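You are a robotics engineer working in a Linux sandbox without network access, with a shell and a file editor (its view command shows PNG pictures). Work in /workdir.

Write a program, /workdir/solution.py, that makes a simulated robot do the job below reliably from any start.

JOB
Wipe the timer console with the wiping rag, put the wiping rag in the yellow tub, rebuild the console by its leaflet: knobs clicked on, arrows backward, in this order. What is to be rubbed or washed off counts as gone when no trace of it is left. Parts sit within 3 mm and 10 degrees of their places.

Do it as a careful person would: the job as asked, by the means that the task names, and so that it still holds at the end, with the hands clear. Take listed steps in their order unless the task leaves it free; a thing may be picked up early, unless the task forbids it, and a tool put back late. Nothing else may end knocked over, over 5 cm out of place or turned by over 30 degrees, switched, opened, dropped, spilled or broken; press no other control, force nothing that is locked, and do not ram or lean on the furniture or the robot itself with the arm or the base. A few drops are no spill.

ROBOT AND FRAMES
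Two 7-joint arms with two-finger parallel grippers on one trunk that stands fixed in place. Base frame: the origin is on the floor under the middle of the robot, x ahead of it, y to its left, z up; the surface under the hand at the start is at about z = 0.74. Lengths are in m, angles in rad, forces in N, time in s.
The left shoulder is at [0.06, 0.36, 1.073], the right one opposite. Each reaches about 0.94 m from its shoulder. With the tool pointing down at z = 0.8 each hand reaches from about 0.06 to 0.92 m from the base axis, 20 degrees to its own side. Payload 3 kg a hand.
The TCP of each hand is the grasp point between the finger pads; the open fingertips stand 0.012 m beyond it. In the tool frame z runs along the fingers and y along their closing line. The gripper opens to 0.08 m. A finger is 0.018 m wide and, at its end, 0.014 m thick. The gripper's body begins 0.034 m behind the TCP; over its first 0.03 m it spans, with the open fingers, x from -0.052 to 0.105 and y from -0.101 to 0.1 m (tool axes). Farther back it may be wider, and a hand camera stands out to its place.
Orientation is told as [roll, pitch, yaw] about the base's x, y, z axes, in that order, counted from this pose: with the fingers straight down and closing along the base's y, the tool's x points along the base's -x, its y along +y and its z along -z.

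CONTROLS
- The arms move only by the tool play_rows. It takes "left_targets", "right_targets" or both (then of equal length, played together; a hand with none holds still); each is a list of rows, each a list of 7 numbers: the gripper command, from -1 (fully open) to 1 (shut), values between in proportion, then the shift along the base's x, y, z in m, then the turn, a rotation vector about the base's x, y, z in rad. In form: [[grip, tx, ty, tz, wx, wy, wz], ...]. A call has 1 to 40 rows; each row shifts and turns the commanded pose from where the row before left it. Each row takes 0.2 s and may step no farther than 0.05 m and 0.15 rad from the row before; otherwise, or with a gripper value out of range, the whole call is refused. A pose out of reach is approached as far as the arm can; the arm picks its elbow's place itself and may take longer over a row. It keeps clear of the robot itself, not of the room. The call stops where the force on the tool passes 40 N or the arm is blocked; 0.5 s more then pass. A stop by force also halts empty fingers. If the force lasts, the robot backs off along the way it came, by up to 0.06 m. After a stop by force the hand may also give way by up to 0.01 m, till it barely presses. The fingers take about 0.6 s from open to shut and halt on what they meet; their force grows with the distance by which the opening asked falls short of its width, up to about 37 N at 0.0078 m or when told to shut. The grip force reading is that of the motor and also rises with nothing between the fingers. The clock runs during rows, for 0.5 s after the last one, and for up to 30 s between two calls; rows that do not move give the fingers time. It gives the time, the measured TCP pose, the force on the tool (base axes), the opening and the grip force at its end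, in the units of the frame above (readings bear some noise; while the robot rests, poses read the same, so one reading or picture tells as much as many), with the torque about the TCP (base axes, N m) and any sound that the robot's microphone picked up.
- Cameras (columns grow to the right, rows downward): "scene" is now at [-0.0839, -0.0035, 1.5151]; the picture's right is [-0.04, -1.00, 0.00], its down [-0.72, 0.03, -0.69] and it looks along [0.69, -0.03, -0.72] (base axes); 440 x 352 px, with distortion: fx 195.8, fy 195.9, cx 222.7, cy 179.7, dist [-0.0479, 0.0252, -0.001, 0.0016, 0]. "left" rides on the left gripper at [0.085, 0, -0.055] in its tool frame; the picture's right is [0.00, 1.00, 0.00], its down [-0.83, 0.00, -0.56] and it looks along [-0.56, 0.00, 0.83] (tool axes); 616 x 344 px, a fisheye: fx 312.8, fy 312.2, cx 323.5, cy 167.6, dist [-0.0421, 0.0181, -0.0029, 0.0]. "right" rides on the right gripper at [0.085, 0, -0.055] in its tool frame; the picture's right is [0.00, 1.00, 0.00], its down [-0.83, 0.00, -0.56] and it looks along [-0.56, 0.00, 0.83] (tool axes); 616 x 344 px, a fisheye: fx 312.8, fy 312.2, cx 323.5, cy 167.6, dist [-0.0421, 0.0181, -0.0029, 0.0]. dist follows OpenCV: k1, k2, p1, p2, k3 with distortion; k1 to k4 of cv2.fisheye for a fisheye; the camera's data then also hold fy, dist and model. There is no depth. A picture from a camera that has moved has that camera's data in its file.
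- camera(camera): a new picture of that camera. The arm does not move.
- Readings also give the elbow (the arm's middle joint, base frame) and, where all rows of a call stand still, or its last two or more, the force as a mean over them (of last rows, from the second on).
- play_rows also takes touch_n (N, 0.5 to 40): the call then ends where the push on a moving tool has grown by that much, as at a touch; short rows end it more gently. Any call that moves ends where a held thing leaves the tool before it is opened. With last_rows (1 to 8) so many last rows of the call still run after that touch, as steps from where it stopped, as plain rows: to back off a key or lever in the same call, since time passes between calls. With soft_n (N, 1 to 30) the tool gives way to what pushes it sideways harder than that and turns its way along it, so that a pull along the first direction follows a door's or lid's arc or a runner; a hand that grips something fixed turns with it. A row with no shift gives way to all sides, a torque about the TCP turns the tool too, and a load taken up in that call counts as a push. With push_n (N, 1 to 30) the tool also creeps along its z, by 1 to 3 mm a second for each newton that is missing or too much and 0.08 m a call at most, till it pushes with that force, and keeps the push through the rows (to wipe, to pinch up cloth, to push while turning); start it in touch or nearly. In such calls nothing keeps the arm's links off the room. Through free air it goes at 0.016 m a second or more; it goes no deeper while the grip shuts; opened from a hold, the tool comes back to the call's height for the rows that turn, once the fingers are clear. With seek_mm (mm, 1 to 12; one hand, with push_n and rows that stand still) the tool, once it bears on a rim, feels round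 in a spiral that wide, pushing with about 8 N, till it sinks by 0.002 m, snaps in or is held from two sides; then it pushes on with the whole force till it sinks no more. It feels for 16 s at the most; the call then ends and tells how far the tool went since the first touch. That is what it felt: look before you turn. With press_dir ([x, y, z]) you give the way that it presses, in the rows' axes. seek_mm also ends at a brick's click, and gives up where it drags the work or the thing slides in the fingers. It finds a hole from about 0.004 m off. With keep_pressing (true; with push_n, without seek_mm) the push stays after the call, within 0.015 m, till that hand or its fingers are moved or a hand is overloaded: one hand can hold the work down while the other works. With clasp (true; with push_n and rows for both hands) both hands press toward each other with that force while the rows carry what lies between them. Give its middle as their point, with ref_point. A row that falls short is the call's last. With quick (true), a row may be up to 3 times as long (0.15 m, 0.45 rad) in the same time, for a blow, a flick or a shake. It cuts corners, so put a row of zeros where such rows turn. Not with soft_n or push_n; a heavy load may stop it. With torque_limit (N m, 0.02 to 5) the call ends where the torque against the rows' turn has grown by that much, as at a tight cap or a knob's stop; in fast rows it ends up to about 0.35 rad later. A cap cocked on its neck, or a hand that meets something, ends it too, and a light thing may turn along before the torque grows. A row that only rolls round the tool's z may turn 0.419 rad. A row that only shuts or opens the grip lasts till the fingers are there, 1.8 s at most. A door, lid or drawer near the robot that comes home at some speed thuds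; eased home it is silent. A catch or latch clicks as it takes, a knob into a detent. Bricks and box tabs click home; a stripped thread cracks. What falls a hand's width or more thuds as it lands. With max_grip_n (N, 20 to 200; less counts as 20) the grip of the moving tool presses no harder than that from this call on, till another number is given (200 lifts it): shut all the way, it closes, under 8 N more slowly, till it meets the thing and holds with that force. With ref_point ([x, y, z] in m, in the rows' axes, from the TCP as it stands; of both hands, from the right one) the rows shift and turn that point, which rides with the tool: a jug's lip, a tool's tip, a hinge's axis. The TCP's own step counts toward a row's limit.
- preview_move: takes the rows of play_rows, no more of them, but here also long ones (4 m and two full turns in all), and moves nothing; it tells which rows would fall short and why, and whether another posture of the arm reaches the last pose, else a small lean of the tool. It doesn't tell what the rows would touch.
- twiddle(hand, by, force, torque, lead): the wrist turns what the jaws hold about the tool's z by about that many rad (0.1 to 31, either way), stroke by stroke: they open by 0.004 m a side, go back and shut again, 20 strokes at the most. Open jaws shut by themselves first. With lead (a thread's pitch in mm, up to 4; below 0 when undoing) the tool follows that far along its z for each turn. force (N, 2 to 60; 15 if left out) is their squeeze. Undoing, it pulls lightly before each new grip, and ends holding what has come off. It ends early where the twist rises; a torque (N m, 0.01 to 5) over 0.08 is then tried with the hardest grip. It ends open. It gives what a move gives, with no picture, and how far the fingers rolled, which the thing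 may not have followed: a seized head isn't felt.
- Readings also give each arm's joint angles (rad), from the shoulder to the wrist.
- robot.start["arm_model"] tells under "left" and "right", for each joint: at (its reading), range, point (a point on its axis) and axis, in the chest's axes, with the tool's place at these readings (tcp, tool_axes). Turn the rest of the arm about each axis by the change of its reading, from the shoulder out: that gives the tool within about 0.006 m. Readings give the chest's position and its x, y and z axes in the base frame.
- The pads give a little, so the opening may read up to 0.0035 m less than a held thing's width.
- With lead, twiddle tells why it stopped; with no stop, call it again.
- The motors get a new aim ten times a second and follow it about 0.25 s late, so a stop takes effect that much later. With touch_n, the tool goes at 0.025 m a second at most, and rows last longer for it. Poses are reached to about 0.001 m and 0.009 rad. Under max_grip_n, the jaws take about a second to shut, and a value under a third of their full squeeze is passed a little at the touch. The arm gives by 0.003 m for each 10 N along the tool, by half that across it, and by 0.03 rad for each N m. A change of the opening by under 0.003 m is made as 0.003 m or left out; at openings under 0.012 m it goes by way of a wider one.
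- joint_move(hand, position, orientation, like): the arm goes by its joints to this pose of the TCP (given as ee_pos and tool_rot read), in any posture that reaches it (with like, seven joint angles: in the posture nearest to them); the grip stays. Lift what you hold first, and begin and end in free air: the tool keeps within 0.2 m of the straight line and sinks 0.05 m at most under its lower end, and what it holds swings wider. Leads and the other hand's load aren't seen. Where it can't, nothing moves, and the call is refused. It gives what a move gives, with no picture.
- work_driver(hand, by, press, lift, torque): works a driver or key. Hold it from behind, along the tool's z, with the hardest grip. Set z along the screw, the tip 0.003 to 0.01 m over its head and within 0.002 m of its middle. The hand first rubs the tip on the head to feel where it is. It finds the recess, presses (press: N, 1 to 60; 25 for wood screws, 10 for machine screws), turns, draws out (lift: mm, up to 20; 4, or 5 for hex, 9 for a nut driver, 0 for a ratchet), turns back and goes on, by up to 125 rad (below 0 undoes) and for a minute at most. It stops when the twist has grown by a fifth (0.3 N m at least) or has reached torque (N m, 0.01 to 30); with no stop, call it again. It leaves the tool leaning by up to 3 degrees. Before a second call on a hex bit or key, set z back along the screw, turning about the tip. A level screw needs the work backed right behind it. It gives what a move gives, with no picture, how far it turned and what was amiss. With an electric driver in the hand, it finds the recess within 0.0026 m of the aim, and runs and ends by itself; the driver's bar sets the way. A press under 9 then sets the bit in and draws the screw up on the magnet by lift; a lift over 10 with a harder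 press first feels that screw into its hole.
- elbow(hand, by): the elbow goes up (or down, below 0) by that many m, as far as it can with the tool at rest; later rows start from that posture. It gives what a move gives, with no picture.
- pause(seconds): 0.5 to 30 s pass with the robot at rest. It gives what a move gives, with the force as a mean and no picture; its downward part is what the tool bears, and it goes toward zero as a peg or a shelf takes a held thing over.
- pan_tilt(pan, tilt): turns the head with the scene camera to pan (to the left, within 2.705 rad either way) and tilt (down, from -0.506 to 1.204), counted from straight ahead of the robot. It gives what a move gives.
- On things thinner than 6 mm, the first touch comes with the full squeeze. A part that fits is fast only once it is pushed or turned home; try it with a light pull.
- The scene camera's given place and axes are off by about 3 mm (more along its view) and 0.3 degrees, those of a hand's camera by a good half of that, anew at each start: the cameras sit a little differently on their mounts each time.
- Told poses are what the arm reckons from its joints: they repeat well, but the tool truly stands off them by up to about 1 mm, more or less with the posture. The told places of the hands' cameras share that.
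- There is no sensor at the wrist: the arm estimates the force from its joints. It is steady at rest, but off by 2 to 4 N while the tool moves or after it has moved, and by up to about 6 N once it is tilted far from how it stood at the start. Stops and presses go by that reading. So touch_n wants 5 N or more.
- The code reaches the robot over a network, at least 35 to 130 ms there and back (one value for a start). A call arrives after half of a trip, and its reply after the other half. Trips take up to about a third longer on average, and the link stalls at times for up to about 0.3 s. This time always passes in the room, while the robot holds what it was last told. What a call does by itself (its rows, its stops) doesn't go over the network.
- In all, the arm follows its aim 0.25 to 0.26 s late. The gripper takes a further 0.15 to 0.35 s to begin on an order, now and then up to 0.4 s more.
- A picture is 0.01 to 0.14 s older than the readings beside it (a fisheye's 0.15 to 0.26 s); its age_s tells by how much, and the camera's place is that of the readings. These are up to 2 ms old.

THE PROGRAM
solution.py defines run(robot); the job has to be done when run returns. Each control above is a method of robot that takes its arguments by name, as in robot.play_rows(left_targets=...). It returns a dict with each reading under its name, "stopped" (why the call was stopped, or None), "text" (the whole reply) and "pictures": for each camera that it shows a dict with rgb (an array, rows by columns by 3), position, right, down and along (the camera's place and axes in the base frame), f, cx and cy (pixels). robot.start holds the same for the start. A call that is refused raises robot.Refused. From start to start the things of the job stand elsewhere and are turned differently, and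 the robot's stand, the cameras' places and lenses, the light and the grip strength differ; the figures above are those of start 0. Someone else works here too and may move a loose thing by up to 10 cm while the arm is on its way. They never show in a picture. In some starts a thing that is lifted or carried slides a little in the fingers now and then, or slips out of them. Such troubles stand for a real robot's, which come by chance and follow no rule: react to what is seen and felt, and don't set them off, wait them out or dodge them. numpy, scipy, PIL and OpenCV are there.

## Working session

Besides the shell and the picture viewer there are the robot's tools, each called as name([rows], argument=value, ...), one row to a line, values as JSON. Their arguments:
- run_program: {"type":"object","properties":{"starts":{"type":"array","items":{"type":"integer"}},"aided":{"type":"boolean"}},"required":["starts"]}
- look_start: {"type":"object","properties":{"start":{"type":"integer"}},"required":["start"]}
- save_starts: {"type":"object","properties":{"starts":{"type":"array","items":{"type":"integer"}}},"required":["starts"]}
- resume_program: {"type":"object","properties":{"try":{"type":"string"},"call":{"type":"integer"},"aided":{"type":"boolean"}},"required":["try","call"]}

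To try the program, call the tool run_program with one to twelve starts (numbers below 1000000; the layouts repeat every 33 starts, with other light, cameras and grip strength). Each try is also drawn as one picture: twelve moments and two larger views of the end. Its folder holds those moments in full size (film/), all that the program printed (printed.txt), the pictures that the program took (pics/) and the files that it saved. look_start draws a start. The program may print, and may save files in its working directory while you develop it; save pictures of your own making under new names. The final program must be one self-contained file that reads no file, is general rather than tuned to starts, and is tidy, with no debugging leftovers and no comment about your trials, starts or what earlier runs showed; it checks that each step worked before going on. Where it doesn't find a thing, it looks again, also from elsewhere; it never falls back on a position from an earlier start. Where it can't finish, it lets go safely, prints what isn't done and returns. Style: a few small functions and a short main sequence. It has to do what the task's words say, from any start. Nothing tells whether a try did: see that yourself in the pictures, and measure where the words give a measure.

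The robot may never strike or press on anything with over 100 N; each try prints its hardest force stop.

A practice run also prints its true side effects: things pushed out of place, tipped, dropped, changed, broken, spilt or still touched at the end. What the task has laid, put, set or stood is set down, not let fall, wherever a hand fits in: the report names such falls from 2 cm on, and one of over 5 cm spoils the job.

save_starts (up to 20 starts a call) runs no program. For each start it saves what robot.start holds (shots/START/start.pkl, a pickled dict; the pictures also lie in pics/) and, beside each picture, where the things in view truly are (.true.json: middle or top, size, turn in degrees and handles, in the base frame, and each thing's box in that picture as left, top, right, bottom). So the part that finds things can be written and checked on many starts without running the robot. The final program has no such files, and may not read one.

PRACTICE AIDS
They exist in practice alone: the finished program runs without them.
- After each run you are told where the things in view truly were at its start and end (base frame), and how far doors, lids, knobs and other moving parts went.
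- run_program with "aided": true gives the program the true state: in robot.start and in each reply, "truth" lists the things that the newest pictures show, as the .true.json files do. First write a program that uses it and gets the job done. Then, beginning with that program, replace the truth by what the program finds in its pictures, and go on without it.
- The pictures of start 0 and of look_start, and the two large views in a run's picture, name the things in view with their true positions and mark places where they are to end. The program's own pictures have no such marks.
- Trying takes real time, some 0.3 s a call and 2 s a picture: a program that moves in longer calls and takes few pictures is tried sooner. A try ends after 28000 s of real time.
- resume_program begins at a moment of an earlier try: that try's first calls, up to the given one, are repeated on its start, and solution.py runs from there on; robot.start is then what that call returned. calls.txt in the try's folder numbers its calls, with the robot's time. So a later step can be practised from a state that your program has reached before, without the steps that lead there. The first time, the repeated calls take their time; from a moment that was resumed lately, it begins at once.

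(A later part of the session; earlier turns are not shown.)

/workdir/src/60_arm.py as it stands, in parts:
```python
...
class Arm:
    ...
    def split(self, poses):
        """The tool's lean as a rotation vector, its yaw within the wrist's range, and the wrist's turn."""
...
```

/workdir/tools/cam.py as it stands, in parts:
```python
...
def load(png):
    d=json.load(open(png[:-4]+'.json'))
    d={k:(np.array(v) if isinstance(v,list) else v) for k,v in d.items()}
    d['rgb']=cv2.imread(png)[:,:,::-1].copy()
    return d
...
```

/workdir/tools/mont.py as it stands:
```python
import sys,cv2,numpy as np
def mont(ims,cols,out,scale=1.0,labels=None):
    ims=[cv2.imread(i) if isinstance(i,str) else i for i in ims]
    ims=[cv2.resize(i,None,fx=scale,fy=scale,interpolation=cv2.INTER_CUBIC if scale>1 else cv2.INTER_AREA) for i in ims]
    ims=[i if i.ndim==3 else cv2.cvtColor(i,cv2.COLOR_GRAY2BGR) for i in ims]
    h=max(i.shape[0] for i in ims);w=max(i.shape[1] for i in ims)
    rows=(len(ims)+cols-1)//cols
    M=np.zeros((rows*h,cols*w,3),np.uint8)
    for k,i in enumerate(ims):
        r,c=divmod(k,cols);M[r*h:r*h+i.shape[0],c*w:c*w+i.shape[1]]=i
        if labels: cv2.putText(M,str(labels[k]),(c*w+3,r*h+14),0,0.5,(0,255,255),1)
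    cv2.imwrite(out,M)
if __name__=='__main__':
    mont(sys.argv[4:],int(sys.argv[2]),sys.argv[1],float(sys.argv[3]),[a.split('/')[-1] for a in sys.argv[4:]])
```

```bash
cd /workdir && cat src/30_shapes.py src/40_heights.py
```

```text
# ---------------------------------------------------------------- shapes, and fitting them to pictures

def outline(corners, frame, layer, step=0.0025, weight=1.0):
    """Samples along a flat outline, rows of point, inward direction, normal and weight.

    The inner side of an anticlockwise outline is the one that is stronger in the layer.
    """
    corners = np.asarray(corners, float)
    sides = np.roll(corners, -1, 0) - corners
    ends = np.cumsum(np.linalg.norm(sides, axis=1))
    count = round(ends[-1] / step)
    along = (np.arange(count) + 0.5) * ends[-1] / count
    side = np.searchsorted(ends, along)
    tangent = sides[side] / np.linalg.norm(sides[side], axis=1, keepdims=True)
    points = corners[side] + sides[side] - tangent * (ends[side] - along)[:, None]
    inward = at_height(tangent[:, ::-1] * [-1, 1], 0) @ frame[:3, :3].T
    return layer, np.c_[place(frame, at_height(points, 0)), inward, np.tile([*frame[:3, 2], weight], (count, 1))]


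def wall(radius, low, high, layer, count):
    """Samples along both edges of a cylinder's wall."""
    out = at_height(circle(1, count), 0)
    return layer, np.concatenate([np.c_[radius * out + z * UP, np.tile(way * UP, (count, 1)), out, np.ones(count)]
                                  for z, way in ((low, 1), (high, -1))])


def level(z, flipped=False):
    return pose([0, 0, z], DOWN if flipped else np.eye(3))


class Shape:
    """A thing's edges. least is the score from which it counts as seen; solid tells which points are inside it."""

    def __init__(self, outlines, least, solid=None, body=None):
        self.layers = np.concatenate([[layer] * len(rows) for layer, rows in outlines])
        rows = np.concatenate([rows for _, rows in outlines])
        self.points, self.inward, self.normals, self.weights = rows[:, :3], rows[:, 3:6], rows[:, 6:9], rows[:, 9]
        self.least, self.solid, self.body = least, solid, body

    def visible(self, view, poses):
        sight = np.einsum("kji,kj->ki", poses[:, :3, :3], view.eye - poses[:, :3, 3])[:, None] - self.points
        sight /= np.linalg.norm(sight, axis=-1, keepdims=True)
        weight = self.weights * np.clip(np.sum(sight * self.normals, -1) / 0.3, 0, 1)
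        if self.solid:
            start = self.points + 0.0006 * self.inward + 0.0005 * self.normals
            for distance in (0.001, 0.003, 0.006, 0.009, 0.013, 0.018):
                weight *= ~self.solid(*np.moveaxis(start + distance * sight, -1, 0))
        return weight / self.weights.sum() * view.shows(place(poses, self.points))

    def match(self, view, poses, trials, spread):
        """How well the picture steps across the edges, for the trials that belong to each of the poses."""
        weight = self.visible(view, poses)
        reach = spread / view.focal[0] * np.linalg.norm(place(poses[0], self.points) - view.eye, axis=1, keepdims=True)
        local = (np.linalg.inv(pose(view.eye, view.axes)) @ trials).astype(np.float32)
        total = 0
        for layer in set(self.layers):
            use = (self.layers == layer) & weight.any(0)
            image = blur(view.layers[layer], 0.5 * spread)
            inner, outer = (sample(image, view.pixels(place(local, np.float32(self.points + way * reach * self.inward)[use])))
                            for way in (1, -1))
            step = np.maximum(inner - outer, 0)
            total = total + np.einsum("ktn,kn->kt", step / (step + 0.2) - 0.12, weight[:, use])
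        return total


def fit(shape, view, poses, shift, twist, penalty=None, stages=((3, 8, 5), (2, 3, 6), (1.2, 1, 14))):
    """The best of the poses after a local search, and its score.

    shift and twist are the search's first spreads along and about the base's axes. Each stage
    gives the pixels across which an edge is compared, the poses kept and the rounds of search.
    """
    def rate(trials):
        return shape.match(view, poses, trials, spread) - (penalty(trials) if penalty else 0)

    def moved(start, steps):
        return pose(start[..., :3, 3] + steps[..., :3], turn(steps[..., 3:]) @ start[..., :3, :3])

    poses, spread = np.reshape(poses, (-1, 4, 4)), stages[0][0]
    first = np.diag(np.r_[np.broadcast_to(shift, 3), np.broadcast_to(twist, 3)] ** 2 + 1e-14)
    nudges = np.r_[np.zeros((1, 3)), at_height(circle(1.2, 6), 0)] * np.sqrt(first.diagonal()[:3])
    trials = pose(poses[:, None, :3, 3] + nudges, poses[:, None, :3, :3])
    poses, cover = trials[np.arange(len(poses)), rate(trials).argmax(1)], np.tile(first, (len(poses), 1, 1))
    for spread, keep, rounds in stages:
        best = np.argsort(-rate(poses[:, None])[:, 0])[:keep]
        poses, cover = poses[best], cover[best] + 0.01 * first
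        for _ in range(rounds):
            steps = RANDOM.normal(size=(len(poses), 100, 6)) @ np.swapaxes(np.linalg.cholesky(cover), 1, 2)
            steps *= np.linspace(0.3, 1.2, 100)[:, None]
            elite = np.take_along_axis(steps, np.argsort(-rate(moved(poses[:, None], steps)))[:, :10, None], 1)
            cover = 0.5 * cover + np.swapaxes(elite, 1, 2) @ elite / 10
            poses = moved(poses, elite.mean(1))
    scores = rate(poses[:, None])[:, 0]
    return poses[scores.argmax()], scores.max()


def d_shape(radius, flat):
    return np.minimum(circle(radius), [1, flat])


def dial_shape(colour):
    """A ring of 54 by 9 mm round its middle, with a flat in the hole and a white mark, both at the back."""
    faces = [outline(edge, level(z, z < 0), colour, 0.004) for z in (0.0045, -0.0045)
             for edge in (circle(0.027), d_shape(0.0105, 0.007)[::-1])]
    mark = outline([(0, 0.0175), (-0.0047, 0.025), (0.0047, 0.025)], level(0.0045), colour, 0.002, 2)
    return Shape([*faces, mark, wall(0.027, -0.0045, 0.0045, colour, 36)], 0.08,
                 lambda x, y, z: (abs(z) < 0.0045) & (abs(np.hypot(x, y) - 0.019) < 0.008),
                 np.concatenate([at_height(circle(0.027, 16), z) for z in (-0.0045, 0.0045)]))


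def knob_shape():
    """A disc of 32 mm with a hole below and a fin of 12 by 30 mm above, which bears the arrow."""
    half, long, foot, top = 0.0056, 0.0148, -0.0055, 0.011
    edges = [outline(circle(0.016), level(foot), "white"), outline(circle(0.016), level(-top, True), "white"),
             outline(circle(0.0033)[::-1], level(-top, True), "white", 0.002), wall(0.016, -top, foot, "white", 32),
             outline(rectangle(half, long), level(top), "white"),
             outline([(0.004, 0.0003), (-0.004, 0.0003), (0, 0.0134)], level(top), "white", 0.002, 1.5)]
    for quarter, (out, wide) in enumerate([(long, half), (half, long)] * 2):
        frame = pose([0, 0, 0], yawed(quarter * np.pi / 2)) @ pose([0, -out, (foot + top) / 2], turn([np.pi / 2, 0, 0]))
        edges.append(outline(rectangle(wide, (top - foot) / 2), frame, "white", 0.003))
    return Shape(edges, 0.05, lambda x, y, z: (abs(z) < top) & np.where(z < foot, np.hypot(x, y) < 0.016,
                                                                  (abs(x) < half) & (abs(y) < long)),
                 np.concatenate([at_height(circle(0.016, 12), -top), at_height(circle(0.016, 12), foot),
                                 at_height(rectangle(half, long), top)]))


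def console_shape(dials=()):
    """The console's face, with its light rim, its gold line and the bosses, or the dials that are on them."""
    edges = [outline(rectangle(0.224, 0.054)[::-1], level(0), "light", 0.008),
             outline(rectangle(0.21975, 0.04975), level(0), "light", 0.008),
             outline(rectangle(0.21825, 0.04825)[::-1], level(0), "light", 0.008)]
    edges += [outline((circle(0.027) if colour in dials else d_shape(0.01, 0.0065)) + spot, level(0.009), colour, 0.003, 2)
              for colour, spot in BOSSES.items()]
    return Shape(edges, 0.1)


def attitudes(tilts, spins, headings):
    return Rotation.from_euler("ZYZ", lattice(np.arange(0, 360, 360 / headings), tilts, spins), degrees=True).as_matrix()


STANDING = np.concatenate([attitudes([0], [0], 36), attitudes([18, 34], range(0, 360, 15), 10)])
LYING = np.concatenate([attitudes([92], [90, 270], 36), attitudes([122], [0, 180], 36), attitudes([180], [0], 36),
                        attitudes([70, 105, 155], range(0, 360, 45), 12)])
LEAFLET_SLOPE = np.radians(54)
SHAPES = {"knob": knob_shape(), **{colour: dial_shape(colour) for colour in BOSSES},
          "tub": Shape([outline(rectangle(0.085, 0.09), level(0), "yellow", 0.008)], 0.2),
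          "leaflet": Shape([outline(rectangle(0.21, 0.16) + [0, 0.16], pose([0, 0, 0], turn([LEAFLET_SLOPE, 0, 0])),
                                    "white", 0.008)], 0.03)}


# ---------------------------------------------------------------- the table as a height map

class Heights:
    """The height of whatever stands on the table, in cells of 2 mm."""
    CELL, CORNER, SHAPE = 0.002, np.array([0.2, -0.95]), (450, 850)
    XY = CORNER + CELL * np.moveaxis(np.indices(SHAPE), 0, -1)

    def __init__(self, z=TABLE):
        self.z = np.full(self.SHAPE, z, np.float32)

    @classmethod
    def cells(cls, points):
        index = np.rint((np.asarray(points)[..., :2] - cls.CORNER) / cls.CELL).astype(int)
        return np.clip(index[..., 0], 0, cls.SHAPE[0] - 1), np.clip(index[..., 1], 0, cls.SHAPE[1] - 1)

    @classmethod
    def footprint(cls, points):
        hull = cv2.convexHull(np.stack(cls.cells(points)[::-1], -1).astype(np.int32))
        return cv2.fillConvexPoly(np.zeros(cls.SHAPE, np.uint8), hull, 1) > 0

    def add(self, where, z):
        self.z = np.where(where, np.maximum(self.z, z), self.z).astype(np.float32)

    def add_block(self, points):
        self.add(self.footprint(points), points[:, 2].max())

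    def at(self, points):
        return self.z[self.cells(points)]

    def lift(self, poses, points, floor=TABLE):
        """How far each pose has to rise for its points to be clear; below zero where there is room."""
        placed = place(poses, points)
        return (np.maximum(self.at(placed), floor) - placed[..., 2]).max(-1)


class Overhead:
    """Pictures laid onto the height map, each cell from the views that look down on it most steeply."""

    def __init__(self, views, heights, above=0.0):
        points = at_height(Heights.XY, heights.z + above).astype(np.float32)
        self.views, self.pixels, self.weights = views, [view.project(points) for view in views], []
        for view in views:
            sight = np.float32(view.eye) - points
            weight = view.shows(points) * (sight[..., 2] / np.linalg.norm(sight, axis=-1)) ** 10
            for rise in (0.01, 0.025, 0.04):
                weight *= heights.at(points + rise * sight / sight[..., 2:]) < points[..., 2] + rise
            self.weights.append(np.float32(weight))
        self.seen = sum(self.weights) > 0.002

    def __call__(self, picture_of):
        total = sum(weight * cv2.remap(picture_of(view), pixels, None, cv2.INTER_LINEAR)
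                    for view, pixels, weight in zip(self.views, self.pixels, self.weights))
        return self.seen * total / (sum(self.weights) + 1e-9)

    def tint(self, name):
        return self(lambda view: view.tints[name])


def disc(radius):
    return cv2.getStructuringElement(cv2.MORPH_ELLIPSE, (2 * round(radius / Heights.CELL) + 1,) * 2)


def opened(image, radius):
    return cv2.morphologyEx(np.float32(image), cv2.MORPH_OPEN, disc(radius))


def depth_within(mask):
    return Heights.CELL * cv2.distanceTransform(np.uint8(mask), cv2.DIST_L2, 5)


def largest(mask):
    _, labels, stats, _ = cv2.connectedComponentsWithStats(np.uint8(mask))
    return labels == 1 + stats[1:, cv2.CC_STAT_AREA].argmax() if len(stats) > 1 else labels > 0


def peaks(image, least, most=6):
    """The places of a map's highest peaks, the highest first."""
    image = np.float32(image + 1e-4 * RANDOM.random(image.shape))
    tops = (image == cv2.dilate(image, disc(0.024))) & (image > least)
    return list(Heights.XY[tops][np.argsort(-image[tops])[:most]])
```

```bash
cd /workdir && cat src/50_scene.py
```

```text
# ---------------------------------------------------------------- finding things

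def best_fit(shape, views, seeds, shift, twist):
    """The pose of a large thing from the view that shows it best, or None."""
    if not len(seeds):
        return None
    found, score = max((fit(shape, view, seeds, shift, twist, stages=((5, 6, 4), (2.5, 2, 5), (1.2, 1, 15)))
                        for view in views), key=lambda result: result[1])
    return found if score > shape.least else None


def find_console(views, dials):
    """From its red and its blue boss, then by its edges."""
    overhead = Overhead(views, Heights(FACE + 0.008))
    reds, blues = (peaks(blur(overhead.tint(colour), 8 if colour in dials else 4), 0.15) for colour in ("red", "blue"))
    seeds = [pose([*red, FACE], yawed(np.arctan2(*(red - blue)[::-1]))) @ pose(-at_height(BOSSES["red"], 0))
             for red in reds for blue in blues if abs(np.linalg.norm(red - blue) - 0.17) < 0.02]
    return best_fit(console_shape(dials), views, seeds, 0.003, (0.02, 0.02, 0.015))


def find_tub(views):
    yellow = Overhead(views, Heights(TABLE + 0.04)).tint("yellow") > 0.5
    spots = peaks(blur(np.float32(yellow), 20), 0.4, 8)
    seeds = [pose([*spot, TABLE + 0.055], yawed(yaw)) for spot in spots for yaw in np.arange(0, np.pi, 0.1)]
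    return best_fit(SHAPES["tub"], views, seeds, (0.008, 0.008, 0), (0, 0, 0.04))


def find_board(views):
    """The corners of the wooden board."""
    wood = Overhead(views, Heights(BOARD)).tint("wood") > 0.6
    wood = largest(cv2.morphologyEx(opened(wood, 0.004), cv2.MORPH_CLOSE, disc(0.02)))
    if wood.sum() * Heights.CELL ** 2 < 0.03:
        return None
    return at_height(cv2.boxPoints(cv2.minAreaRect(np.float32(Heights.XY[wood]))), BOARD)


def find_leaflet(views, board):
    """The middle of the leaflet's foot, which stands behind the board."""
    back = board[np.argsort(board[:, 0])[2:], :2].mean(0)
    grid = lattice(np.arange(0, 0.15, 0.01), np.arange(-0.1, 0.1, 0.015), np.radians([-96, -90, -84]))
    seeds = pose(at_height(back + grid[:, :2], TABLE), yawed(grid[:, 2]))
    return best_fit(SHAPES["leaflet"], views, seeds, (0.004, 0.006, 0), (0, 0, 0.02))


def find_rag(views, heights):
    """The cells that the rag covers."""
    rag = largest(opened(blur(Overhead(views, heights, 0.012).tint("rag"), 2) > 0.45, 0.006))
    return rag if rag.sum() * Heights.CELL ** 2 > 0.002 else None


class Scene:
    """What stands where, as last seen."""

    def __init__(self):
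        self.console = self.tub = self.board = self.leaflet = self.rag = self.bare = None
        self.fixed, self.clothes = Heights(), Heights()
        self.spots, self.dials, self.knobs = {}, [], []     # loose parts; the bosses that have their dial, their knob

    def survey(self, views):
        """Take in pictures of the whole table. Tells whether the large things are all known."""
        def newest(found, known):
            return known if found is None else found

        self.console = newest(find_console(views, self.dials), self.console)
        self.tub, self.board = newest(find_tub(views), self.tub), newest(find_board(views), self.board)
        if self.board is not None:
            self.leaflet = newest(find_leaflet(views, self.board), self.leaflet)
        if any(thing is None for thing in (self.console, self.tub, self.board, self.leaflet)):
            return False
        self.fixed, self.clothes = Heights(), Heights()
        self.fixed.add_block(self.board)
        across, behind = np.moveaxis((Heights.XY - self.leaflet[:2, 3]) @ self.leaflet[:2, :2], -1, 0)
        self.fixed.add((abs(across) < 0.215) & (abs(behind - 0.1) < 0.103),
                       TABLE + np.maximum(behind + 0.003, 0.01) * np.tan(LEAFLET_SLOPE))
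        heights = self.heights()
        overhead = Overhead(views, heights, 0.008)
        cloth = opened((overhead.tint("yellow") + overhead.tint("teal") > 0.5) & ~self.over_tub(0.012), 0.008)
        inside = depth_within(cv2.morphologyEx(cloth, cv2.MORPH_CLOSE, disc(0.012)))
        self.clothes.add(inside > 0, TABLE + np.minimum(0.01 + 1.8 * inside, 0.11))
        self.bare = (blur(overhead.tint("grey"), 2) > 0.6) & (heights.z < TABLE + 0.002)
        self.spots = {kind: self.find_spots(kind, overhead) for kind in (*BOSSES, "knob")}
        self.rag = find_rag(views, heights)
        return True

    def over_tub(self, margin):
        return Heights.footprint(place(self.tub, at_height(rectangle(0.085 + margin, 0.09 + margin), 0)))

    def over_console(self, margin):
        return Heights.footprint(place(self.console, at_height(rectangle(0.23 + margin, 0.06 + margin), 0)))

    def seat(self, kind, boss):
        """Where a part belongs."""
        return self.console @ pose([*BOSSES[boss], 0.020 if kind == "knob" else 0.0045])

    def heights(self):
        """The height map of the rigid things that stay where they are."""
        heights = Heights()
        heights.z = self.fixed.z
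        if self.tub is not None:
            heights.add(self.over_tub(0) & ~self.over_tub(-0.012), self.tub[2, 3])
        if self.console is not None:
            face = self.console[2, 3] - (Heights.XY - self.console[:2, 3]) @ self.console[:2, 2]
            heights.add(self.over_console(0), face)
            bumps = [(NOZZLE, 0.014, 0.026)]
            for boss, spot in BOSSES.items():
                bumps += [(spot, 0.027 if boss in self.dials else 0.01, 0.009),
                          (spot, 0.016, 0.031) if boss in self.knobs else (spot, 0.003, 0.019)]
            for spot, radius, top in bumps:
                heights.add_block(place(self.console, at_height(circle(radius) + spot, top)))
        return heights

    def obstacles(self, but=None, clothes=True):
        """The height map that a hand has to clear, with the loose parts, save one at the place but."""
        heights = self.heights()
        heights.add(clothes, self.clothes.z)
        if self.console is not None:
            heights.add(self.over_console(0.012), BOARD + 0.014)
        for kind, spots in self.spots.items():
            loose, radius = (3 - len(self.knobs), 0.018) if kind == "knob" else (kind not in self.dials, 0.027)
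            for spot in spots[:loose]:
                if but is None or np.linalg.norm(spot[:2] - but[:2]) > 0.025:
                    heights.add_block(spot + at_height(circle(radius), 0.02 if kind == "knob" else 0.01))
        heights.z = cv2.dilate(heights.z, disc(0.004))
        return heights

    def free_place(self):
        """The middle of the widest patch of bare table near the robot."""
        room = np.minimum(depth_within(self.bare & (self.obstacles().z < TABLE + 0.002)), 0.11)
        room -= 0.1 * np.linalg.norm(Heights.XY - [0.46, -0.1], axis=-1)
        return at_height(Heights.XY[np.unravel_index(room.argmax(), room.shape)], TABLE)

    def find_spots(self, kind, overhead):
        """Places where there may be a knob, or the dial of that colour, the likeliest first."""
        rim = self.over_console(0.005) & ~self.over_console(-0.014)
        usable = overhead.seen & (self.fixed.z < BOARD + 0.001) & (self.clothes.z < TABLE + 0.02) & ~rim
        if kind == "knob":
            for boss in self.knobs:
                usable &= ~Heights.footprint(place(self.seat(kind, boss), at_height(circle(0.03), 0)))
            white = usable * overhead(lambda view: view.layers["white"])
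            around = cv2.dilate(blur(white, 2.5), disc(0.03) - np.pad(disc(0.028), 1))
            strength = blur(blur(white, 3) - np.maximum(around, 0.6), 1.5) + 0.04
            strength[self.over_console(0)] *= 0.5
        else:
            strength = cv2.filter2D(usable * overhead.tint(kind), -1, disc(0.028) / disc(0.028).sum()) - 0.15
        heights, in_reach = self.heights(), abs(Heights.XY[..., 0] - 0.63) < 0.35
        return [at_height(spot, heights.at(spot) + 0.008) for spot in peaks(strength * in_reach, 0.06)]

    def locate(self, kind, view, near):
        """The pose of the part that rests at or near a place, from a close view, or None."""
        shape, heights = SHAPES[kind], self.heights()

        def unsupported(trials):
            gap = np.maximum(heights.lift(trials, shape.body * [0.7, 0.7, 1]), TABLE - place(trials, shape.body)[..., 2].min(-1))
            return 0.004 * (np.maximum(abs(gap) - 0.002, 0) / 0.002)

        spots = self.find_spots(kind, Overhead([view], heights, 0.008))
        for spot in sorted(spots, key=lambda spot: np.linalg.norm(spot - near))[:2]:
            seeds = [pose(spot, axes) for axes in (STANDING, LYING)]
            found, score = max((fit(shape, view, raised(group, heights.lift(group, shape.body * [0.7, 0.7, 1])), 0.003, 0.1,
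                                    unsupported, ((5, 30, 3), (3, 8, 5), (2, 3, 6), (1.2, 1, 14))) for group in seeds),
                               key=lambda result: result[1])
            self.last = found, score
            if score > shape.least:
                return found
        return None
```

```bash
cd /workdir && cat src/60_arm.py dev/e7.py dev/lib.py
```

```text
# ---------------------------------------------------------------- arms

def hand_points(opening):
    """Points on the fingers and on the rest of the hand, in the tool's frame."""
    fingers = [(x, side * (opening / 2 + y), z) for side in (-1, 1) for x in (-0.009, 0, 0.009)
               for y, z in ((0, 0.012), (0.007, 0.012), (0.014, 0.012), (0.014, 0), (0.02, -0.015), (0.027, -0.03))]
    return np.array(fingers), np.concatenate([
        lattice(np.linspace(-0.024, 0.024, 4), np.linspace(-0.102, 0.102, 13), [-0.034]),
        lattice((-0.03, 0.03), np.linspace(-0.102, 0.102, 7), (-0.06, -0.11)),
        lattice((-0.052, -0.038), (-0.016, 0, 0.016), (-0.044, -0.08)),
        lattice((0.076, 0.094, 0.112), (-0.015, 0, 0.015), (-0.047, -0.08)),
        at_height(circle(0.093, 12), -0.12), at_height(circle(0.11, 12), -0.2)])


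def tool_axes(yaw, pitch=0.0, roll=0.0):
    """Tool axes: pitch leans the tool about its closing line, the camera going up; roll tilts that line."""
    angles = np.stack(np.broadcast_arrays(yaw, roll, pitch), -1).astype(float)
    return Rotation.from_euler("ZXY", angles.reshape(-1, 3)).as_matrix().reshape(angles.shape + (3,)) @ DOWN


class Arm:
    def __init__(self, robot, name):
        self.robot, self.name, self.side = robot, name, 1 if name == "left" else -1
        self.shoulder = np.array([0.06, 0.36 * self.side, 1.073])
        self.rest = pose([0.33, 0.48 * self.side, 1.1], DOWN)
        self.reading, self.opening = robot.start, 0.08
        self.load = np.zeros((0, 3))            # points of what the hand carries, in the tool's frame

    @property
    def pose(self):
        axes = Rotation.from_euler("xyz", self.reading[self.name + "_tool_rot"]).as_matrix() @ DOWN
        return pose(self.reading[self.name + "_ee_pos"], axes)

    @property
    def width(self):
        return self.reading[self.name + "_grip_width"]

    def split(self, poses):
        """The tool's lean as a rotation vector, its yaw within the wrist's range, and the wrist's turn."""
        axis = np.cross(poses[..., :3, 2], UP)
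        lean = axis / np.sinc(angle(poses[..., :3, 2], -UP) / np.pi)[..., None]
        level = turn(-lean) @ poses[..., :3, :3] @ DOWN
        out = poses[..., :3, 3] - 0.2 * poses[..., :3, 2] - self.shoulder
        middle = np.arctan2(out[..., 1], out[..., 0]) - self.side * np.pi / 4
        wrist = wrap(np.arctan2(level[..., 1, 0], level[..., 0, 0]) - middle)
        return lean, middle + wrist, wrist

    def strain(self, poses):
        """Zero for easy poses, rising toward the limits of the arm, infinite beyond them."""
        z = poses[..., :3, 2]
        out = poses[..., :3, 3] - 0.207 * z - self.shoulder
        along = np.sum(out * z, -1)
        stretch = np.hypot(along, np.sqrt(np.sum(out ** 2, -1) - along ** 2) - 0.088)
        near = np.maximum.reduce([(stretch - 0.68) / 0.035, (0.38 - stretch) / 0.08,
                                  (np.abs(self.split(poses)[2]) - 2.3) / 0.4, 0 * stretch])
        return np.where(near < 1, near ** 2, np.inf)

    def line(self, start, goal, step=0.045):
        """Poses from start to goal, one for each row, turning the way that the wrist allows."""
        (lean0, yaw0, _), (lean1, yaw1, _) = self.split(start), self.split(goal)
        shift = goal[:3, 3] - start[:3, 3]
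        count = np.ceil(max(np.linalg.norm(shift) / step, (abs(yaw1 - yaw0) + np.linalg.norm(lean1 - lean0)) / 0.14))
        t = np.arange(1, count + 1) / max(count, 1)
        axes = turn(lean0 + np.outer(t, lean1 - lean0)) @ yawed(yaw0 + t * (yaw1 - yaw0)) @ DOWN
        return list(pose(start[:3, 3] + np.outer(t, shift), axes))

    def rows(self, path):
        path = [self.pose, *path]
        return [[1 - self.opening / 0.04, *(b[:3, 3] - a[:3, 3]).tolist(),
                 *Rotation.from_matrix(b[:3, :3] @ a[:3, :3].T).as_rotvec().tolist()] for a, b in zip(path, path[1:])]

    def follow(self, path, **options):
        """Play a path of poses. Gives the reason why it stopped, or None."""
        rows = self.rows(path)
        for first in range(0, len(rows), 40):
            self.reading = self.robot.play_rows(**{self.name + "_targets": rows[first:first + 40]}, **options)
            if self.reading["stopped"]:
                return self.reading["stopped"]
        return None

    def glide(self, goal, step=0.045, **options):
        return self.follow(self.line(self.pose, goal, step) + [goal], **options)

    def stay(self, rows, **options):
        return self.follow([self.pose] * rows, **options)

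    def jaws(self, opening):
        self.opening = opening
        self.stay(3)

    def route(self, goal, heights):
        """Up, across and down to goal, as low as the height map allows."""
        start = self.pose
        points = np.concatenate([*hand_points(self.opening), self.load])
        across = np.array([start] + self.line(start, goal, 0.01))
        level = (across[:, 2, 3] + heights.lift(across, points, floor=BOARD + 0.02)).max() + 0.015
        corners = [start, *(raised(end, max(0.0, level - end[2, 3])) for end in (start, goal)), goal]
        return [p for a, b in zip(corners, corners[1:]) for p in self.line(a, b)] + [goal]



import pickle
def run(robot):
    arms={h:Arm(robot,h) for h in ('left','right')}
    out=[]; T={}
    def note(tr):
        for t in tr or []:
            if 'centre' in t: T[(t['name'],tuple(np.round(np.array(t['centre'][:2])*25))) if 'knob' in t['name'] else (t['name'],)]=t
    note(robot.start['truth'])
    def look(a,tag):
        r=robot.camera(camera=a.name); note(r.get('truth'))
        out.append(dict(hand=a.name,pic=r['pictures'][a.name],truth=r.get('truth'),tool=a.pose,opening=a.width,tag=tag))
    H=Heights()
    def go(a,g):
        o=arms['left' if a.name=='right' else 'right']
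        s=a.follow(a.route(g,H))
        e=np.linalg.norm(a.pose[:3,3]-g[:3,3]); ea=Rotation.from_matrix(a.pose[:3,:3]@g[:3,:3].T).magnitude()
        if s or e>0.002 or ea>0.02: print('off',a.name,s,round(e,4),round(ea,3),a.strain(g))
    L,R=arms['left'],arms['right']
    for a,p in [(L,(0.50,0.32)),(L,(0.68,0.2)),(L,None),(R,(0.48,-0.2)),(R,(0.67,-0.15)),(R,(0.69,-0.45))]:
        if p is None: go(a,a.rest); continue
        go(a,pose([*p,1.12],tool_axes(0,0.25))); look(a,'survey')
    for t in T.values():
        if t['name'] in('timer console','yellow tub','console parts board'):
            F=pose([*t['centre'][:2],t['foot_top_z'][1]],yawed(np.radians(t['yaw']))); H.add_block(place(F,at_height(rectangle(t['size'][0]/2,t['size'][1]/2),0)))
        if 'shirt' in t['name']: H.add(np.linalg.norm(H.XY-t['centre'][:2],axis=-1)<0.1,t['top_z'])
        if 'leaflet' in t['name']:
            F=pose([*t['centre'][:2],0],yawed(np.radians(t['yaw']))); q=(H.XY-t['centre'][:2])@F[:2,:2]
            H.add((abs(q[...,0])<0.22)&(abs(q[...,1])<0.11),0.875+q[...,1]/np.tan(np.radians(36)))
    ax=tool_axes(*np.radians(lattice(range(0,360,15),range(-30,36,10),range(-30,31,10))).T)
    along=np.array([-0.56,0,0.83]); cam=np.array([0.085,0,-0.055]); last=R
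    parts=sorted([t for t in T.values() if 'dial' in t['name'] or 'knob' in t['name']],key=lambda t:t['centre'][1])
    for t in parts:
        for dist,wv in ((0.17,1.0),(0.14,0.15)):
            if wv<1 and 'knob' not in t['name']: continue
            P=pose(np.array(t['centre'])-ax@(cam+dist*along),ax)
            lift=H.lift(P,np.concatenate(hand_points(0.08)))
            base=wv*angle(ax@along,-UP)+0.5*angle(ax[:,:,2],-UP)+np.where(lift>-0.02,np.inf,0)
            cs=[(base+0.2*a.strain(P)+0.1*abs(a.split(P)[1]-a.split(a.pose)[1])+(0.15 if a is not last else 0),a) for a in (L,R)]
            c,a=min(cs,key=lambda c:c[0].min())
            if not np.isfinite(c.min()): print('no view',t['name']); continue
            if a is not last: go(last,last.rest); last=a
            go(a,P[c.argmin()]); look(a,(t['name'],t['centre']))
    pickle.dump(dict(views=out,truth=list(T.values())),open('views.pkl','wb'))
import sys,glob,pickle,time,types
sys.path.insert(0,'/workdir/tools')
from mont import mont
src=''.join(open(f).read() for f in sorted(glob.glob('/workdir/src/*.py')))
exec(compile(src,'solution','exec'),globals())
def dataset(pat='012_*'):
    for d in sorted(glob.glob('/workdir/runs/'+pat)):
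        D=pickle.load(open(d+'/views.pkl','rb')); D['name']=d.split('start')[-1]
        for v in D['views']: v['view']=View(v['pic'],v['tool'],v['opening'])
        yield D
def draw(view,shape,P,half=None,zoom=3,centre=None):
    im=cv2.resize(np.uint8(np.clip(view.image[:,:,::-1]*255,0,255)),None,fx=zoom,fy=zoom,interpolation=cv2.INTER_CUBIC)
    for sh,p in (zip(shape,P) if isinstance(shape,list) else [(shape,P)]):
        w=sh.visible(view,p[None])[0]; uv=view.project(place(p,sh.points))
        for q,k in zip(uv,w):
            if k>0.2*w.max()/2: cv2.circle(im,(int((q[0]+.5)*zoom),int((q[1]+.5)*zoom)),1,(255,0,255),-1)
    if half:
        c=((view.project(p[:3,3] if centre is None else centre)+.5)*zoom).astype(int); h=half*zoom
        im=np.pad(im,((h,h),(h,h),(0,0))); c=np.clip(c,0,[616*zoom,344*zoom]); im=im[c[1]:c[1]+2*h,c[0]:c[0]+2*h]
    return im[::-1,::-1].copy()
def yaw_of(P): return np.degrees(np.arctan2(P[1,0],P[0,0]))
def tilt_of(P): return np.degrees(angle(P[:3,2],UP))
```

View /workdir/start0/pics/000_scene.png

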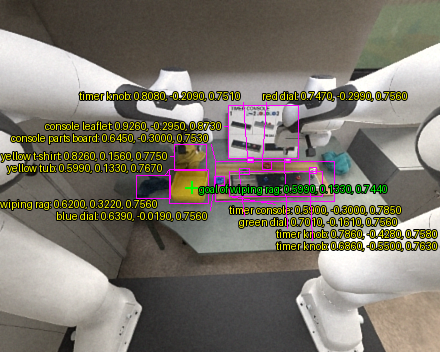

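```bash
cd /workdir && cat dev/base.py dev/e3.py dev/e4.py dev/e5.py tools/pics.py tools/truth.py tools/mont.py; ls runs/008_start0 runs/008_start0/pics runs/012_start66; cat runs/008_start0/calls.txt | head -80; nproc
```

```text
import numpy as np, cv2, pickle
from scipy.spatial.transform import Rotation as Rot
R0=np.diag([-1.,1,-1])
def rot(r,p,y): return Rot.from_euler('xyz',[r,p,y]).as_matrix()@R0
def rz(a): return Rot.from_euler('z',a).as_matrix()
def ry(a): return Rot.from_euler('y',a).as_matrix()
def rx(a): return Rot.from_euler('x',a).as_matrix()
class Bot:
    def __init__(s,robot): s.r=robot; s.last=robot.start; s.grip={'left':-1,'right':-1}; s.n=0
    def pose(s,h): return np.array(s.last[h+'_ee_pos']), rot(*s.last[h+'_tool_rot'])
    def show(s,h,tag=''):
        L=s.last
        extra=[l for l in L['text'].split('\n') if not l.startswith(('left','right','chest','head','t:'))]
        print(tag,'t',L['t'],L[h+'_ee_pos'],L[h+'_tool_rot'],'F',L[h+'_force'],'w',L[h+'_grip_width'],L[h+'_finger_force'],'stop',L['stopped'],extra)
    def rows(s,h,rows,**k):
        s.last=s.r.play_rows(**{h+'_targets':[list(map(float,r)) for r in rows]},**k); s.show(h)
    def move(s,h,p,R=None,step=0.04,still=1,**k):
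        p0,Ra=s.pose(h)
        if R is None: R=Ra
        d=np.array(p)-p0; w=Rot.from_matrix(R@Ra.T).as_rotvec()
        n=int(max(1,np.ceil(np.linalg.norm(d)/step),np.ceil(np.linalg.norm(w)/0.14)))
        s.rows(h,[[s.grip[h],*(d/n),*(w/n)]]*n+[[s.grip[h],0,0,0,0,0,0]]*still,**k)
    def jaw(s,h,w,**k):
        s.grip[h]=1-2*w/0.08
        s.rows(h,[[s.grip[h],0,0,0,0,0,0]]*4,**k)
    def look(s,c):
        r=s.r.camera(camera=c); s.n+=1
        pickle.dump(r,open(f'look{s.n}.pkl','wb'))
        for t in r.get('truth',[]):
            if 'dial' in t['name'] or 'knob' in t['name'] or 'rag' in t['name'] or t['name']=='timer console':
                print('      ',t['name'],t.get('centre'),t.get('yaw'),t.get('tilt'))
        return r
def run(robot):
    b=Bot(robot)
    b.move('right',[0.45,-0.45,1.05],rot(0,0,0))
    b.move('left',[0.62,0.322,0.9],rot(0,0,0)); b.look('left')
    b.move('left',[0.62,0.322,0.80],rot(0,0,0)); b.look('left')
    b.move('left',[0.62,0.322,0.75],touch_n=6); b.look('left')
    b.jaw('left',0.0); b.look('left')
    b.move('left',[0.62,0.322,0.95]); b.look('left'); b.look('scene')
    b.move('left',[0.6,-0.1,0.95],rot(0,0,0)); 
    b.move('right',[0.55,-0.37,0.93],rz(np.pi/2)@rot(0,-0.2,0)); b.look('right')
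    b.move('left',[0.625,-0.1,0.83],rot(0,0,0)); b.look('right')
    b.move('left',[0.625,-0.1,0.79],touch_n=6); b.look('right'); b.look('left')
    b.rows('left',[[1,0,0,0,0,0,0]]*3+[[1,0,-0.01,0,0,0,0]]*10,push_n=6); b.look('right'); b.look('left')
    b.rows('left',[[1,-0.01,0,0,0,0,0]]*3+[[1,0,0.01,0,0,0,0]]*10,push_n=6); b.look('right'); b.look('left')
    p,_=b.pose('left')
    b.move('left',p+[0,0,0.14]); b.move('left',[0.6,0.1,0.97]); b.look('right')
    b.move('right',[0.6,-0.2,0.9],rot(0,0.3,0)); b.look('right')
def find(r,name,near=None):
    c=[t for t in r['truth'] if t['name']==name]
    if near is not None: c.sort(key=lambda t:np.linalg.norm(np.array(t['centre'][:2])-near[:2]))
    return np.array(c[0]['centre']),np.radians(c[0]['yaw'])
def wrap(a): return (a+np.pi)%(2*np.pi)-np.pi
def run(robot):
    b=Bot(robot); h='right'
    b.move('left',[0.5,0.35,1.05],rot(0,0,0))
    con,_=find(robot.start,'timer console')
    boss={'blue':con+[0.006,0.045,0],'green':con+[0.006,-0.04,0],'red':con+[0.006,-0.125,0]}
    # red dial
    p,yaw=find(robot.start,'red dial'); turn=wrap(-np.pi/2-yaw); y0=-turn/2
    b.jaw(h,0.072)
    b.move(h,[p[0],p[1],0.86],rot(0,0,y0)); 
    b.move(h,[p[0],p[1],0.80]); p,yaw=find(b.look(h),'red dial')
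    b.move(h,[p[0],p[1],0.7655],touch_n=8)
    b.jaw(h,0.04); b.look(h)
    b.move(h,[p[0],p[1],0.85]); b.look(h)
    t=boss['red']
    b.move(h,[t[0],t[1],0.85],rot(0,0,y0+turn)); 
    b.move(h,[t[0],t[1],0.83]); b.look(h)
    b.move(h,[t[0],t[1],0.80],touch_n=8); b.look(h)
    b.rows(h,[[b.grip[h],0,0,0,0,0,0]]*5,push_n=10,seek_mm=4); b.look(h)
    b.jaw(h,0.066); b.move(h,[t[0],t[1],0.87]); b.look(h)
    # knob
    p,yaw=find(robot.start,'timer knob',np.array([0.686,-0.55]))
    b.jaw(h,0.035)
    y0=wrap(yaw+np.pi/2+np.pi)
    b.move(h,[p[0],p[1],0.87],rot(0,0,y0)); 
    b.move(h,[p[0],p[1],0.82]); p,yaw=find(b.look(h),'timer knob',p)
    y0=wrap(yaw+np.pi/2+np.pi)
    b.move(h,[p[0],p[1],0.87],rot(0,0,y0)); 
    b.move(h,[p[0],p[1],0.81]); p,yaw=find(b.look(h),'timer knob',p)
    b.move(h,[p[0],p[1],0.773],touch_n=8); b.look(h)
    b.jaw(h,0.0); b.look(h)
    b.move(h,[p[0],p[1],0.86]); b.look(h)
    b.move(h,[t[0],t[1],0.86],rot(0,0,-np.pi*0.6 if y0<0 else np.pi*0.6)); 
    b.move(h,[t[0],t[1],0.86],rot(0,0,-np.pi*0.66 if y0<0 else np.pi*0.66)); b.look(h)
    b.move(h,[t[0],t[1],0.84]); b.look(h)
    b.move(h,[t[0],t[1],0.815],touch_n=6); b.look(h)
    b.rows(h,[[b.grip[h],0,0,0,0,0,0]]*5,push_n=25,seek_mm=4); b.look(h)
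    p,_=b.pose(h)
    b.move(h,p+[0,0,0.003],touch_n=5)
    b.jaw(h,0.03); b.move(h,[t[0],t[1],0.87]); b.look(h)
def run(robot):
    b=Bot(robot); h='right'; b.grip[h]=1
    def tr():
        r=robot.camera(camera='right')
        print('     ',[(t['centre'],t['yaw'],t['foot_top_z']) for t in r['truth'] if t['name']=='timer knob'][-1])
    def cycle(F):
        for k in range(14):
            b.rows(h,[[1,0,0,-0.0015,0,0,0]]+[[1,0,0,0,0,0,0]]*2)
            if b.last[h+'_force'][2]>F: break
        tr()
        for k in range(14):
            b.rows(h,[[1,0,0,0.0015,0,0,0]]+[[1,0,0,0,0,0,0]]*2)
            if b.last[h+'_force'][2]<-6 or b.last[h+'_ee_pos'][2]>0.8245: break
        tr()
    cycle(30)
    print('regrasp')
    p,R=b.pose(h)
    b.jaw(h,0.03); b.move(h,p+[0,0,0.04]); b.move(h,p+[0,0,0.04],rz(np.pi/2)@R);b.move(h,p+[0,0,0.04],rz(np.pi)@R); b.move(h,p+[0,0,-0.001]); b.jaw(h,0); tr()
    p,R=b.pose(h)
    b.move(h,p,rot(0,0,0)); tr()
    cycle(30)
import sys,glob,os; sys.path.insert(0,'/workdir/tools')
from mont import *
run=sys.argv[1]
if run=='last': run=sorted(glob.glob('/workdir/runs/*'))[-1]
elif not os.path.isdir(run): run=glob.glob(f'/workdir/runs/{int(run):03d}_*')[0]
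fs=[f for f in sorted(glob.glob(run+'/pics/*.png')) if not os.path.basename(f).startswith('000')]
a=int(sys.argv[2]) if len(sys.argv)>2 else 0; b=int(sys.argv[3]) if len(sys.argv)>3 else 99999
fs=[f for f in fs if a<=int(os.path.basename(f).split('_')[0])<=b]
cols=int(sys.argv[4]) if len(sys.argv)>4 else 3
fs=fs[:cols*cols*2]
mont([cv2.imread(f)[::-1,::-1] if 'scene' not in f else cv2.imread(f) for f in fs],cols,sys.argv[5] if len(sys.argv)>5 else '/workdir/v/p.png',3/cols,[os.path.basename(f) for f in fs])
print(run,len(fs))
import json,glob,sys
def truth(s):
    out=[];seen=set()
    for c in ['scene','right','left']:
        for t in json.load(open(f'/workdir/shots/{s}/pics/000_{c}.true.json'))['things']:
            key=(t['name'],tuple(t.get('centre',t.get('top'))))
            if key not in seen: seen.add(key); out.append(t)
    return out
if __name__=='__main__':
    for s in range(33):
        print('---',s)
        for t in truth(s):
            if t['name']=='rag tub': continue
            print('  ',t['name'],t.get('centre'),t.get('size',''),t.get('yaw',''),t.get('tilt',''),t.get('top_z',''),t.get('lies_open',''))
import sys,cv2,numpy as np
def mont(ims,cols,out,scale=1.0,labels=None):
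    ims=[cv2.imread(i) if isinstance(i,str) else i for i in ims]
    ims=[cv2.resize(i,None,fx=scale,fy=scale,interpolation=cv2.INTER_CUBIC if scale>1 else cv2.INTER_AREA) for i in ims]
    ims=[i if i.ndim==3 else cv2.cvtColor(i,cv2.COLOR_GRAY2BGR) for i in ims]
    h=max(i.shape[0] for i in ims);w=max(i.shape[1] for i in ims)
    rows=(len(ims)+cols-1)//cols
    M=np.zeros((rows*h,cols*w,3),np.uint8)
    for k,i in enumerate(ims):
        r,c=divmod(k,cols);M[r*h:r*h+i.shape[0],c*w:c*w+i.shape[1]]=i
        if labels: cv2.putText(M,str(labels[k]),(c*w+3,r*h+14),0,0.5,(0,255,255),1)
    cv2.imwrite(out,M)
if __name__=='__main__':
    mont(sys.argv[4:],int(sys.argv[2]),sys.argv[1],float(sys.argv[3]),[a.split('/')[-1] for a in sys.argv[4:]])
runs/008_start0:
calls.txt
film
film.png
look1.pkl
look10.pkl
look11.pkl
look12.pkl
look13.pkl
look14.pkl
look15.pkl
look16.pkl
look17.pkl
look2.pkl
look3.pkl
look4.pkl
look5.pkl
look6.pkl
look7.pkl
look8.pkl
look9.pkl
pics
printed.txt
solution.py

runs/008_start0/pics:
000_left.json
000_left.png
000_right.json
000_right.png
000_scene.json
000_scene.png
006_right.json
006_right.png
010_right.json
010_right.png
012_right.json
012_right.png
016_right.json
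016_right.png
018_right.json
018_right.png
021_right.json
021_right.png
024_right.json
024_right.png
029_right.json
029_right.png
033_right.json
033_right.png
035_right.json
035_right.png
037_right.json
037_right.png
040_right.json
040_right.png
043_right.json
043_right.png
045_right.json
045_right.png
048_right.json
048_right.png
051_right.json
051_right.png
055_right.json
055_right.png

runs/012_start66:
calls.txt
film
film.png
pics
printed.txt
solution.py
views.pkl
1 2.2 s play_rows
2 3.9 s play_rows
3 7.2 s play_rows
4 8.4 s play_rows
5 8.4 s camera
6 10.6 s play_rows
7 12.4 s play_rows
8 12.4 s camera
9 13.8 s play_rows
10 13.9 s camera
11 19.2 s play_rows
12 20.2 s play_rows
13 20.3 s camera
14 22.2 s play_rows
15 22.3 s camera
16 39.5 s play_rows
17 39.6 s camera
18 41.8 s play_rows
19 43.0 s play_rows
20 43.0 s camera
21 44.8 s play_rows
22 46.8 s play_rows
23 47.9 s play_rows
24 48.0 s camera
25 49.2 s play_rows
26 50.4 s play_rows
27 50.4 s camera
28 52.7 s play_rows
29 52.7 s camera
30 54.5 s play_rows
31 54.6 s camera
32 56.0 s play_rows
33 56.0 s camera
34 58.4 s play_rows
35 59.6 s play_rows
36 59.6 s camera
37 60.6 s play_rows
38 60.6 s camera
39 61.9 s play_rows
40 62.0 s camera
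41 67.0 s play_rows
42 67.0 s camera
43 68.0 s play_rows
44 69.8 s play_rows
45 71.0 s play_rows
46 71.0 s camera
2
```

```bash
cd /workdir && python3 - <<'E'
import json,glob
t=json.load(open('shots/0/pics/'+[f.split('/')[-1] for f in glob.glob('shots/0/pics/*scene*.true.json')][0]))
print(json.dumps(t,indent=0)[:5000].replace('\n',' '))
E
```

```text
{ "time_s": 0.0, "things": [ { "name": "wiping rag", "centre": [ 0.62, 0.322, 0.756 ], "corners": [ [ 0.6, 0.254, 0.744 ], [ 0.648, 0.244, 0.748 ], [ 0.693, 0.375, 0.755 ], [ 0.546, 0.403, 0.761 ] ], "top_z": 0.806, "own_corners": [ [ 0.69, 0.297, 0.742 ], [ 0.693, 0.375, 0.755 ], [ 0.551, 0.344, 0.741 ], [ 0.644, 0.331, 0.76 ] ], "lies_open": 0.23, "box": [ 136, 175, 170, 198 ] }, { "name": "timer console", "centre": [ 0.59, -0.3, 0.785 ], "size": [ 0.46, 0.12, 0.066 ], "yaw": -90.0, "tilt": 0, "foot_top_z": [ 0.752, 0.818 ], "box": [ 229, 171, 322, 196 ] }, { "name": "rag tub", "top": [ 0.599, 0.133, 0.744 ], "size": [ 0.164, 0.174 ], "yaw": -97.0 }, { "name": "blue dial", "centre": [ 0.639, -0.019, 0.756 ], "size": [ 0.054, 0.054, 0.009 ], "yaw": 10.0, "tilt": 0, "foot_top_z": [ 0.752, 0.761 ], "box": [ 214, 176, 224, 185 ] }, { "name": "green dial", "centre": [ 0.701, -0.161, 0.756 ], "size": [ 0.054, 0.054, 0.009 ], "yaw": 26.0, "tilt": 0, "foot_top_z": [ 0.752, 0.761 ], "box": [ 239, 168, 249, 174 ] }, { "name": "red dial", "centre": [ 0.747, -0.299, 0.756 ], "size": [ 0.054, 0.054, 0.009 ], "yaw": 89.0, "tilt": 0, "foot_top_z": [ 0.752, 0.761 ], "box": [ 262, 161, 271, 169 ] }, { "name": "timer knob", "centre": [ 0.808, -0.209, 0.751 ], "size": [ 0.032, 0.032, 0.022 ], "yaw": -178.0, "tilt": 122, "foot_top_z": [ 0.732, 0.77 ], "box": [ 247, 157, 253, 162 ] }, { "name": "timer knob", "centre": [ 0.786, -0.428, 0.758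 ], "size": [ 0.032, 0.032, 0.022 ], "yaw": 9.0, "tilt": 33, "foot_top_z": [ 0.739, 0.777 ], "box": [ 284, 158, 290, 162 ] }, { "name": "timer knob", "centre": [ 0.686, -0.55, 0.763 ], "size": [ 0.032, 0.032, 0.022 ], "yaw": 41.0, "tilt": 0, "foot_top_z": [ 0.752, 0.774 ], "box": [ 309, 167, 316, 173 ] }, { "name": "yellow tub", "centre": [ 0.599, 0.133, 0.767 ], "size": [ 0.17, 0.18, 0.055 ], "yaw": -97.0, "tilt": 0, "foot_top_z": [ 0.74, 0.795 ], "box": [ 169, 169, 208, 203 ] }, { "name": "console parts board", "centre": [ 0.645, -0.3, 0.753 ], "size": [ 0.6, 0.26, 0.026 ], "yaw": -90.0, "tilt": 0, "foot_top_z": [ 0.74, 0.766 ], "box": [ 215, 161, 334, 201 ] }, { "name": "yellow t-shirt", "centre": [ 0.826, 0.156, 0.775 ], "corners": [ [ 0.74, 0.098, 0.744 ], [ 0.873, 0.055, 0.75 ], [ 0.919, 0.196, 0.75 ], [ 0.744, 0.234, 0.748 ] ], "top_z": 0.852, "own_corners": [ [ 0.922, 0.17, 0.742 ], [ 0.835, 0.19, 0.742 ], [ 0.75, 0.223, 0.741 ], [ 0.865, 0.069, 0.741 ] ], "lies_open": 0.22, "neck": [ 0.74, 0.106, 0.749 ], "box": [ 174, 144, 206, 170 ] }, { "name": "console leaflet", "centre": [ 0.926, -0.295, 0.873 ], "size": [ 0.42, 0.193, 0.265 ], "yaw": -92.0, "tilt": 0, "foot_top_z": [ 0.74, 1.005 ], "box": [ 228, 105, 298, 158 ] } ] }
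```

```bash
cd /workdir && python3 tools/pics.py 8 0 60 3 && cat runs/008_start0/printed.txt | cut -c1-230 | sed -n 8,70p
```

```text
/workdir/runs/008_start0 17
       blue dial [0.639, -0.019, 0.756] 10.0 0
       green dial [0.701, -0.161, 0.756] 26.0 0
       red dial [0.747, -0.299, 0.756] 89.0 0
       timer knob [0.808, -0.209, 0.751] -178.0 122
       timer knob [0.786, -0.428, 0.758] 9.0 33
       timer knob [0.686, -0.55, 0.763] 41.0 0
 t 10.6 [0.7469, -0.2998, 0.7652] [-0.002, 0.0, 1.564] F [2.7, 1.0, 0.4] w 0.072 0.1 stop None []
 t 12.4 [0.7468, -0.2998, 0.7652] [-0.002, 0.0, 1.564] F [2.7, 1.0, 0.7] w 0.053 36.6 stop None []
       wiping rag [0.62, 0.322, 0.756] None None
       timer console [0.59, -0.3, 0.785] -90.0 0
       rag tub None -97.0 None
       blue dial [0.639, -0.019, 0.756] 10.0 0
       green dial [0.701, -0.161, 0.756] 26.0 0
       red dial [0.747, -0.299, 0.757] 89.0 0
       timer knob [0.808, -0.209, 0.751] -178.0 122
       timer knob [0.786, -0.428, 0.758] 9.0 33
       timer knob [0.686, -0.55, 0.763] 41.0 0
 t 13.8 [0.7471, -0.2979, 0.8511] [-0.002, -0.002, 1.564] F [0.7, -0.3, -0.4] w 0.053 36.9 stop None []
       wiping rag [0.62, 0.322, 0.756] None None
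       timer console [0.59, -0.3, 0.785] -90.0 0
       rag tub None -97.0 None
       blue dial [0.639, -0.019, 0.756] 10.0 0
       green dial [0.701, -0.161, 0.756] 26.0 0
       red dial [0.747, -0.297, 0.842] 89.0 0
       timer knob [0.808, -0.209, 0.751] -178.0 122
       timer knob [0.786, -0.428, 0.758] 9.0 33
       timer knob [0.686, -0.55, 0.763] 41.0 0
 t 19.2 [0.5955, -0.425, 0.8504] [0.002, 0.005, -1.564] F [1.4, 1.4, -0.4] w 0.053 37.6 stop None []
 t 20.2 [0.5955, -0.4249, 0.8299] [0.002, 0.005, -1.562] F [0.4, 0.8, -0.6] w 0.053 37.5 stop None []
       wiping rag [0.62, 0.322, 0.756] None None
       timer console [0.59, -0.3, 0.785] -90.0 0
       rag tub None -97.0 None
       blue dial [0.639, -0.019, 0.756] 10.0 0
       green dial [0.701, -0.161, 0.756] 26.0 0
       red dial [0.596, -0.426, 0.821] -90.0 0
       timer knob [0.808, -0.209, 0.751] -178.0 122
       timer knob [0.786, -0.428, 0.758] 9.0 33
       timer knob [0.686, -0.55, 0.763] 41.0 0
 t 22.2 [0.5968, -0.4244, 0.8052] [0.002, 0.005, -1.564] F [0.2, 0.6, 0.2] w 0.053 37.2 stop stopped in row 2 (right hand): the force on the tool changed by as much as was asked; the commanded pose now lies on the row's line, as f
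       wiping rag [0.62, 0.322, 0.756] None None
       timer console [0.59, -0.3, 0.785] -90.0 0
       rag tub None -97.0 None
       blue dial [0.639, -0.019, 0.756] 10.0 0
       green dial [0.701, -0.161, 0.756] 26.0 0
       red dial [0.597, -0.425, 0.797] -90.0 0
       timer knob [0.808, -0.209, 0.751] -178.0 122
       timer knob [0.786, -0.428, 0.758] 9.0 33
       timer knob [0.686, -0.55, 0.763] 41.0 0
 t 39.5 [0.5916, -0.4247, 0.8047] [0.0, 0.002, -1.567] F [4.3, 3.2, 4.8] w 0.053 36.8 stop None ['the right tool went since the first touch: [-0.0049, -0.0002, -0.0005]']
       wiping rag [0.62, 0.322, 0.756] None None
       timer console [0.587, -0.3, 0.785] -90.0 0
       rag tub None -97.0 None
       blue dial [0.638, -0.02, 0.756] 10.0 0
       green dial [0.699, -0.162, 0.756] 26.0 0
       red dial [0.592, -0.426, 0.796] -91.0 0
       timer knob [0.808, -0.209, 0.751] -178.0 122
       timer knob [0.785, -0.429, 0.757] 12.0 29
       timer knob [0.683, -0.551, 0.763] 41.0 0
 t 41.8 [0.5916, -0.4247, 0.8048] [-0.002, 0.002, -1.569] F [-0.2, 1.2, -0.2] w 0.066 0.0 stop None []
 t 43.0 [0.5941, -0.4262, 0.8658] [-0.009, 0.002, -1.569] F [0.1, 1.7, -0.9] w 0.066 0.1 stop None []
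       wiping rag [0.62, 0.322, 0.756] None None
       timer console [0.587, -0.3, 0.785] -90.0 0
       rag tub None -97.0 None
```

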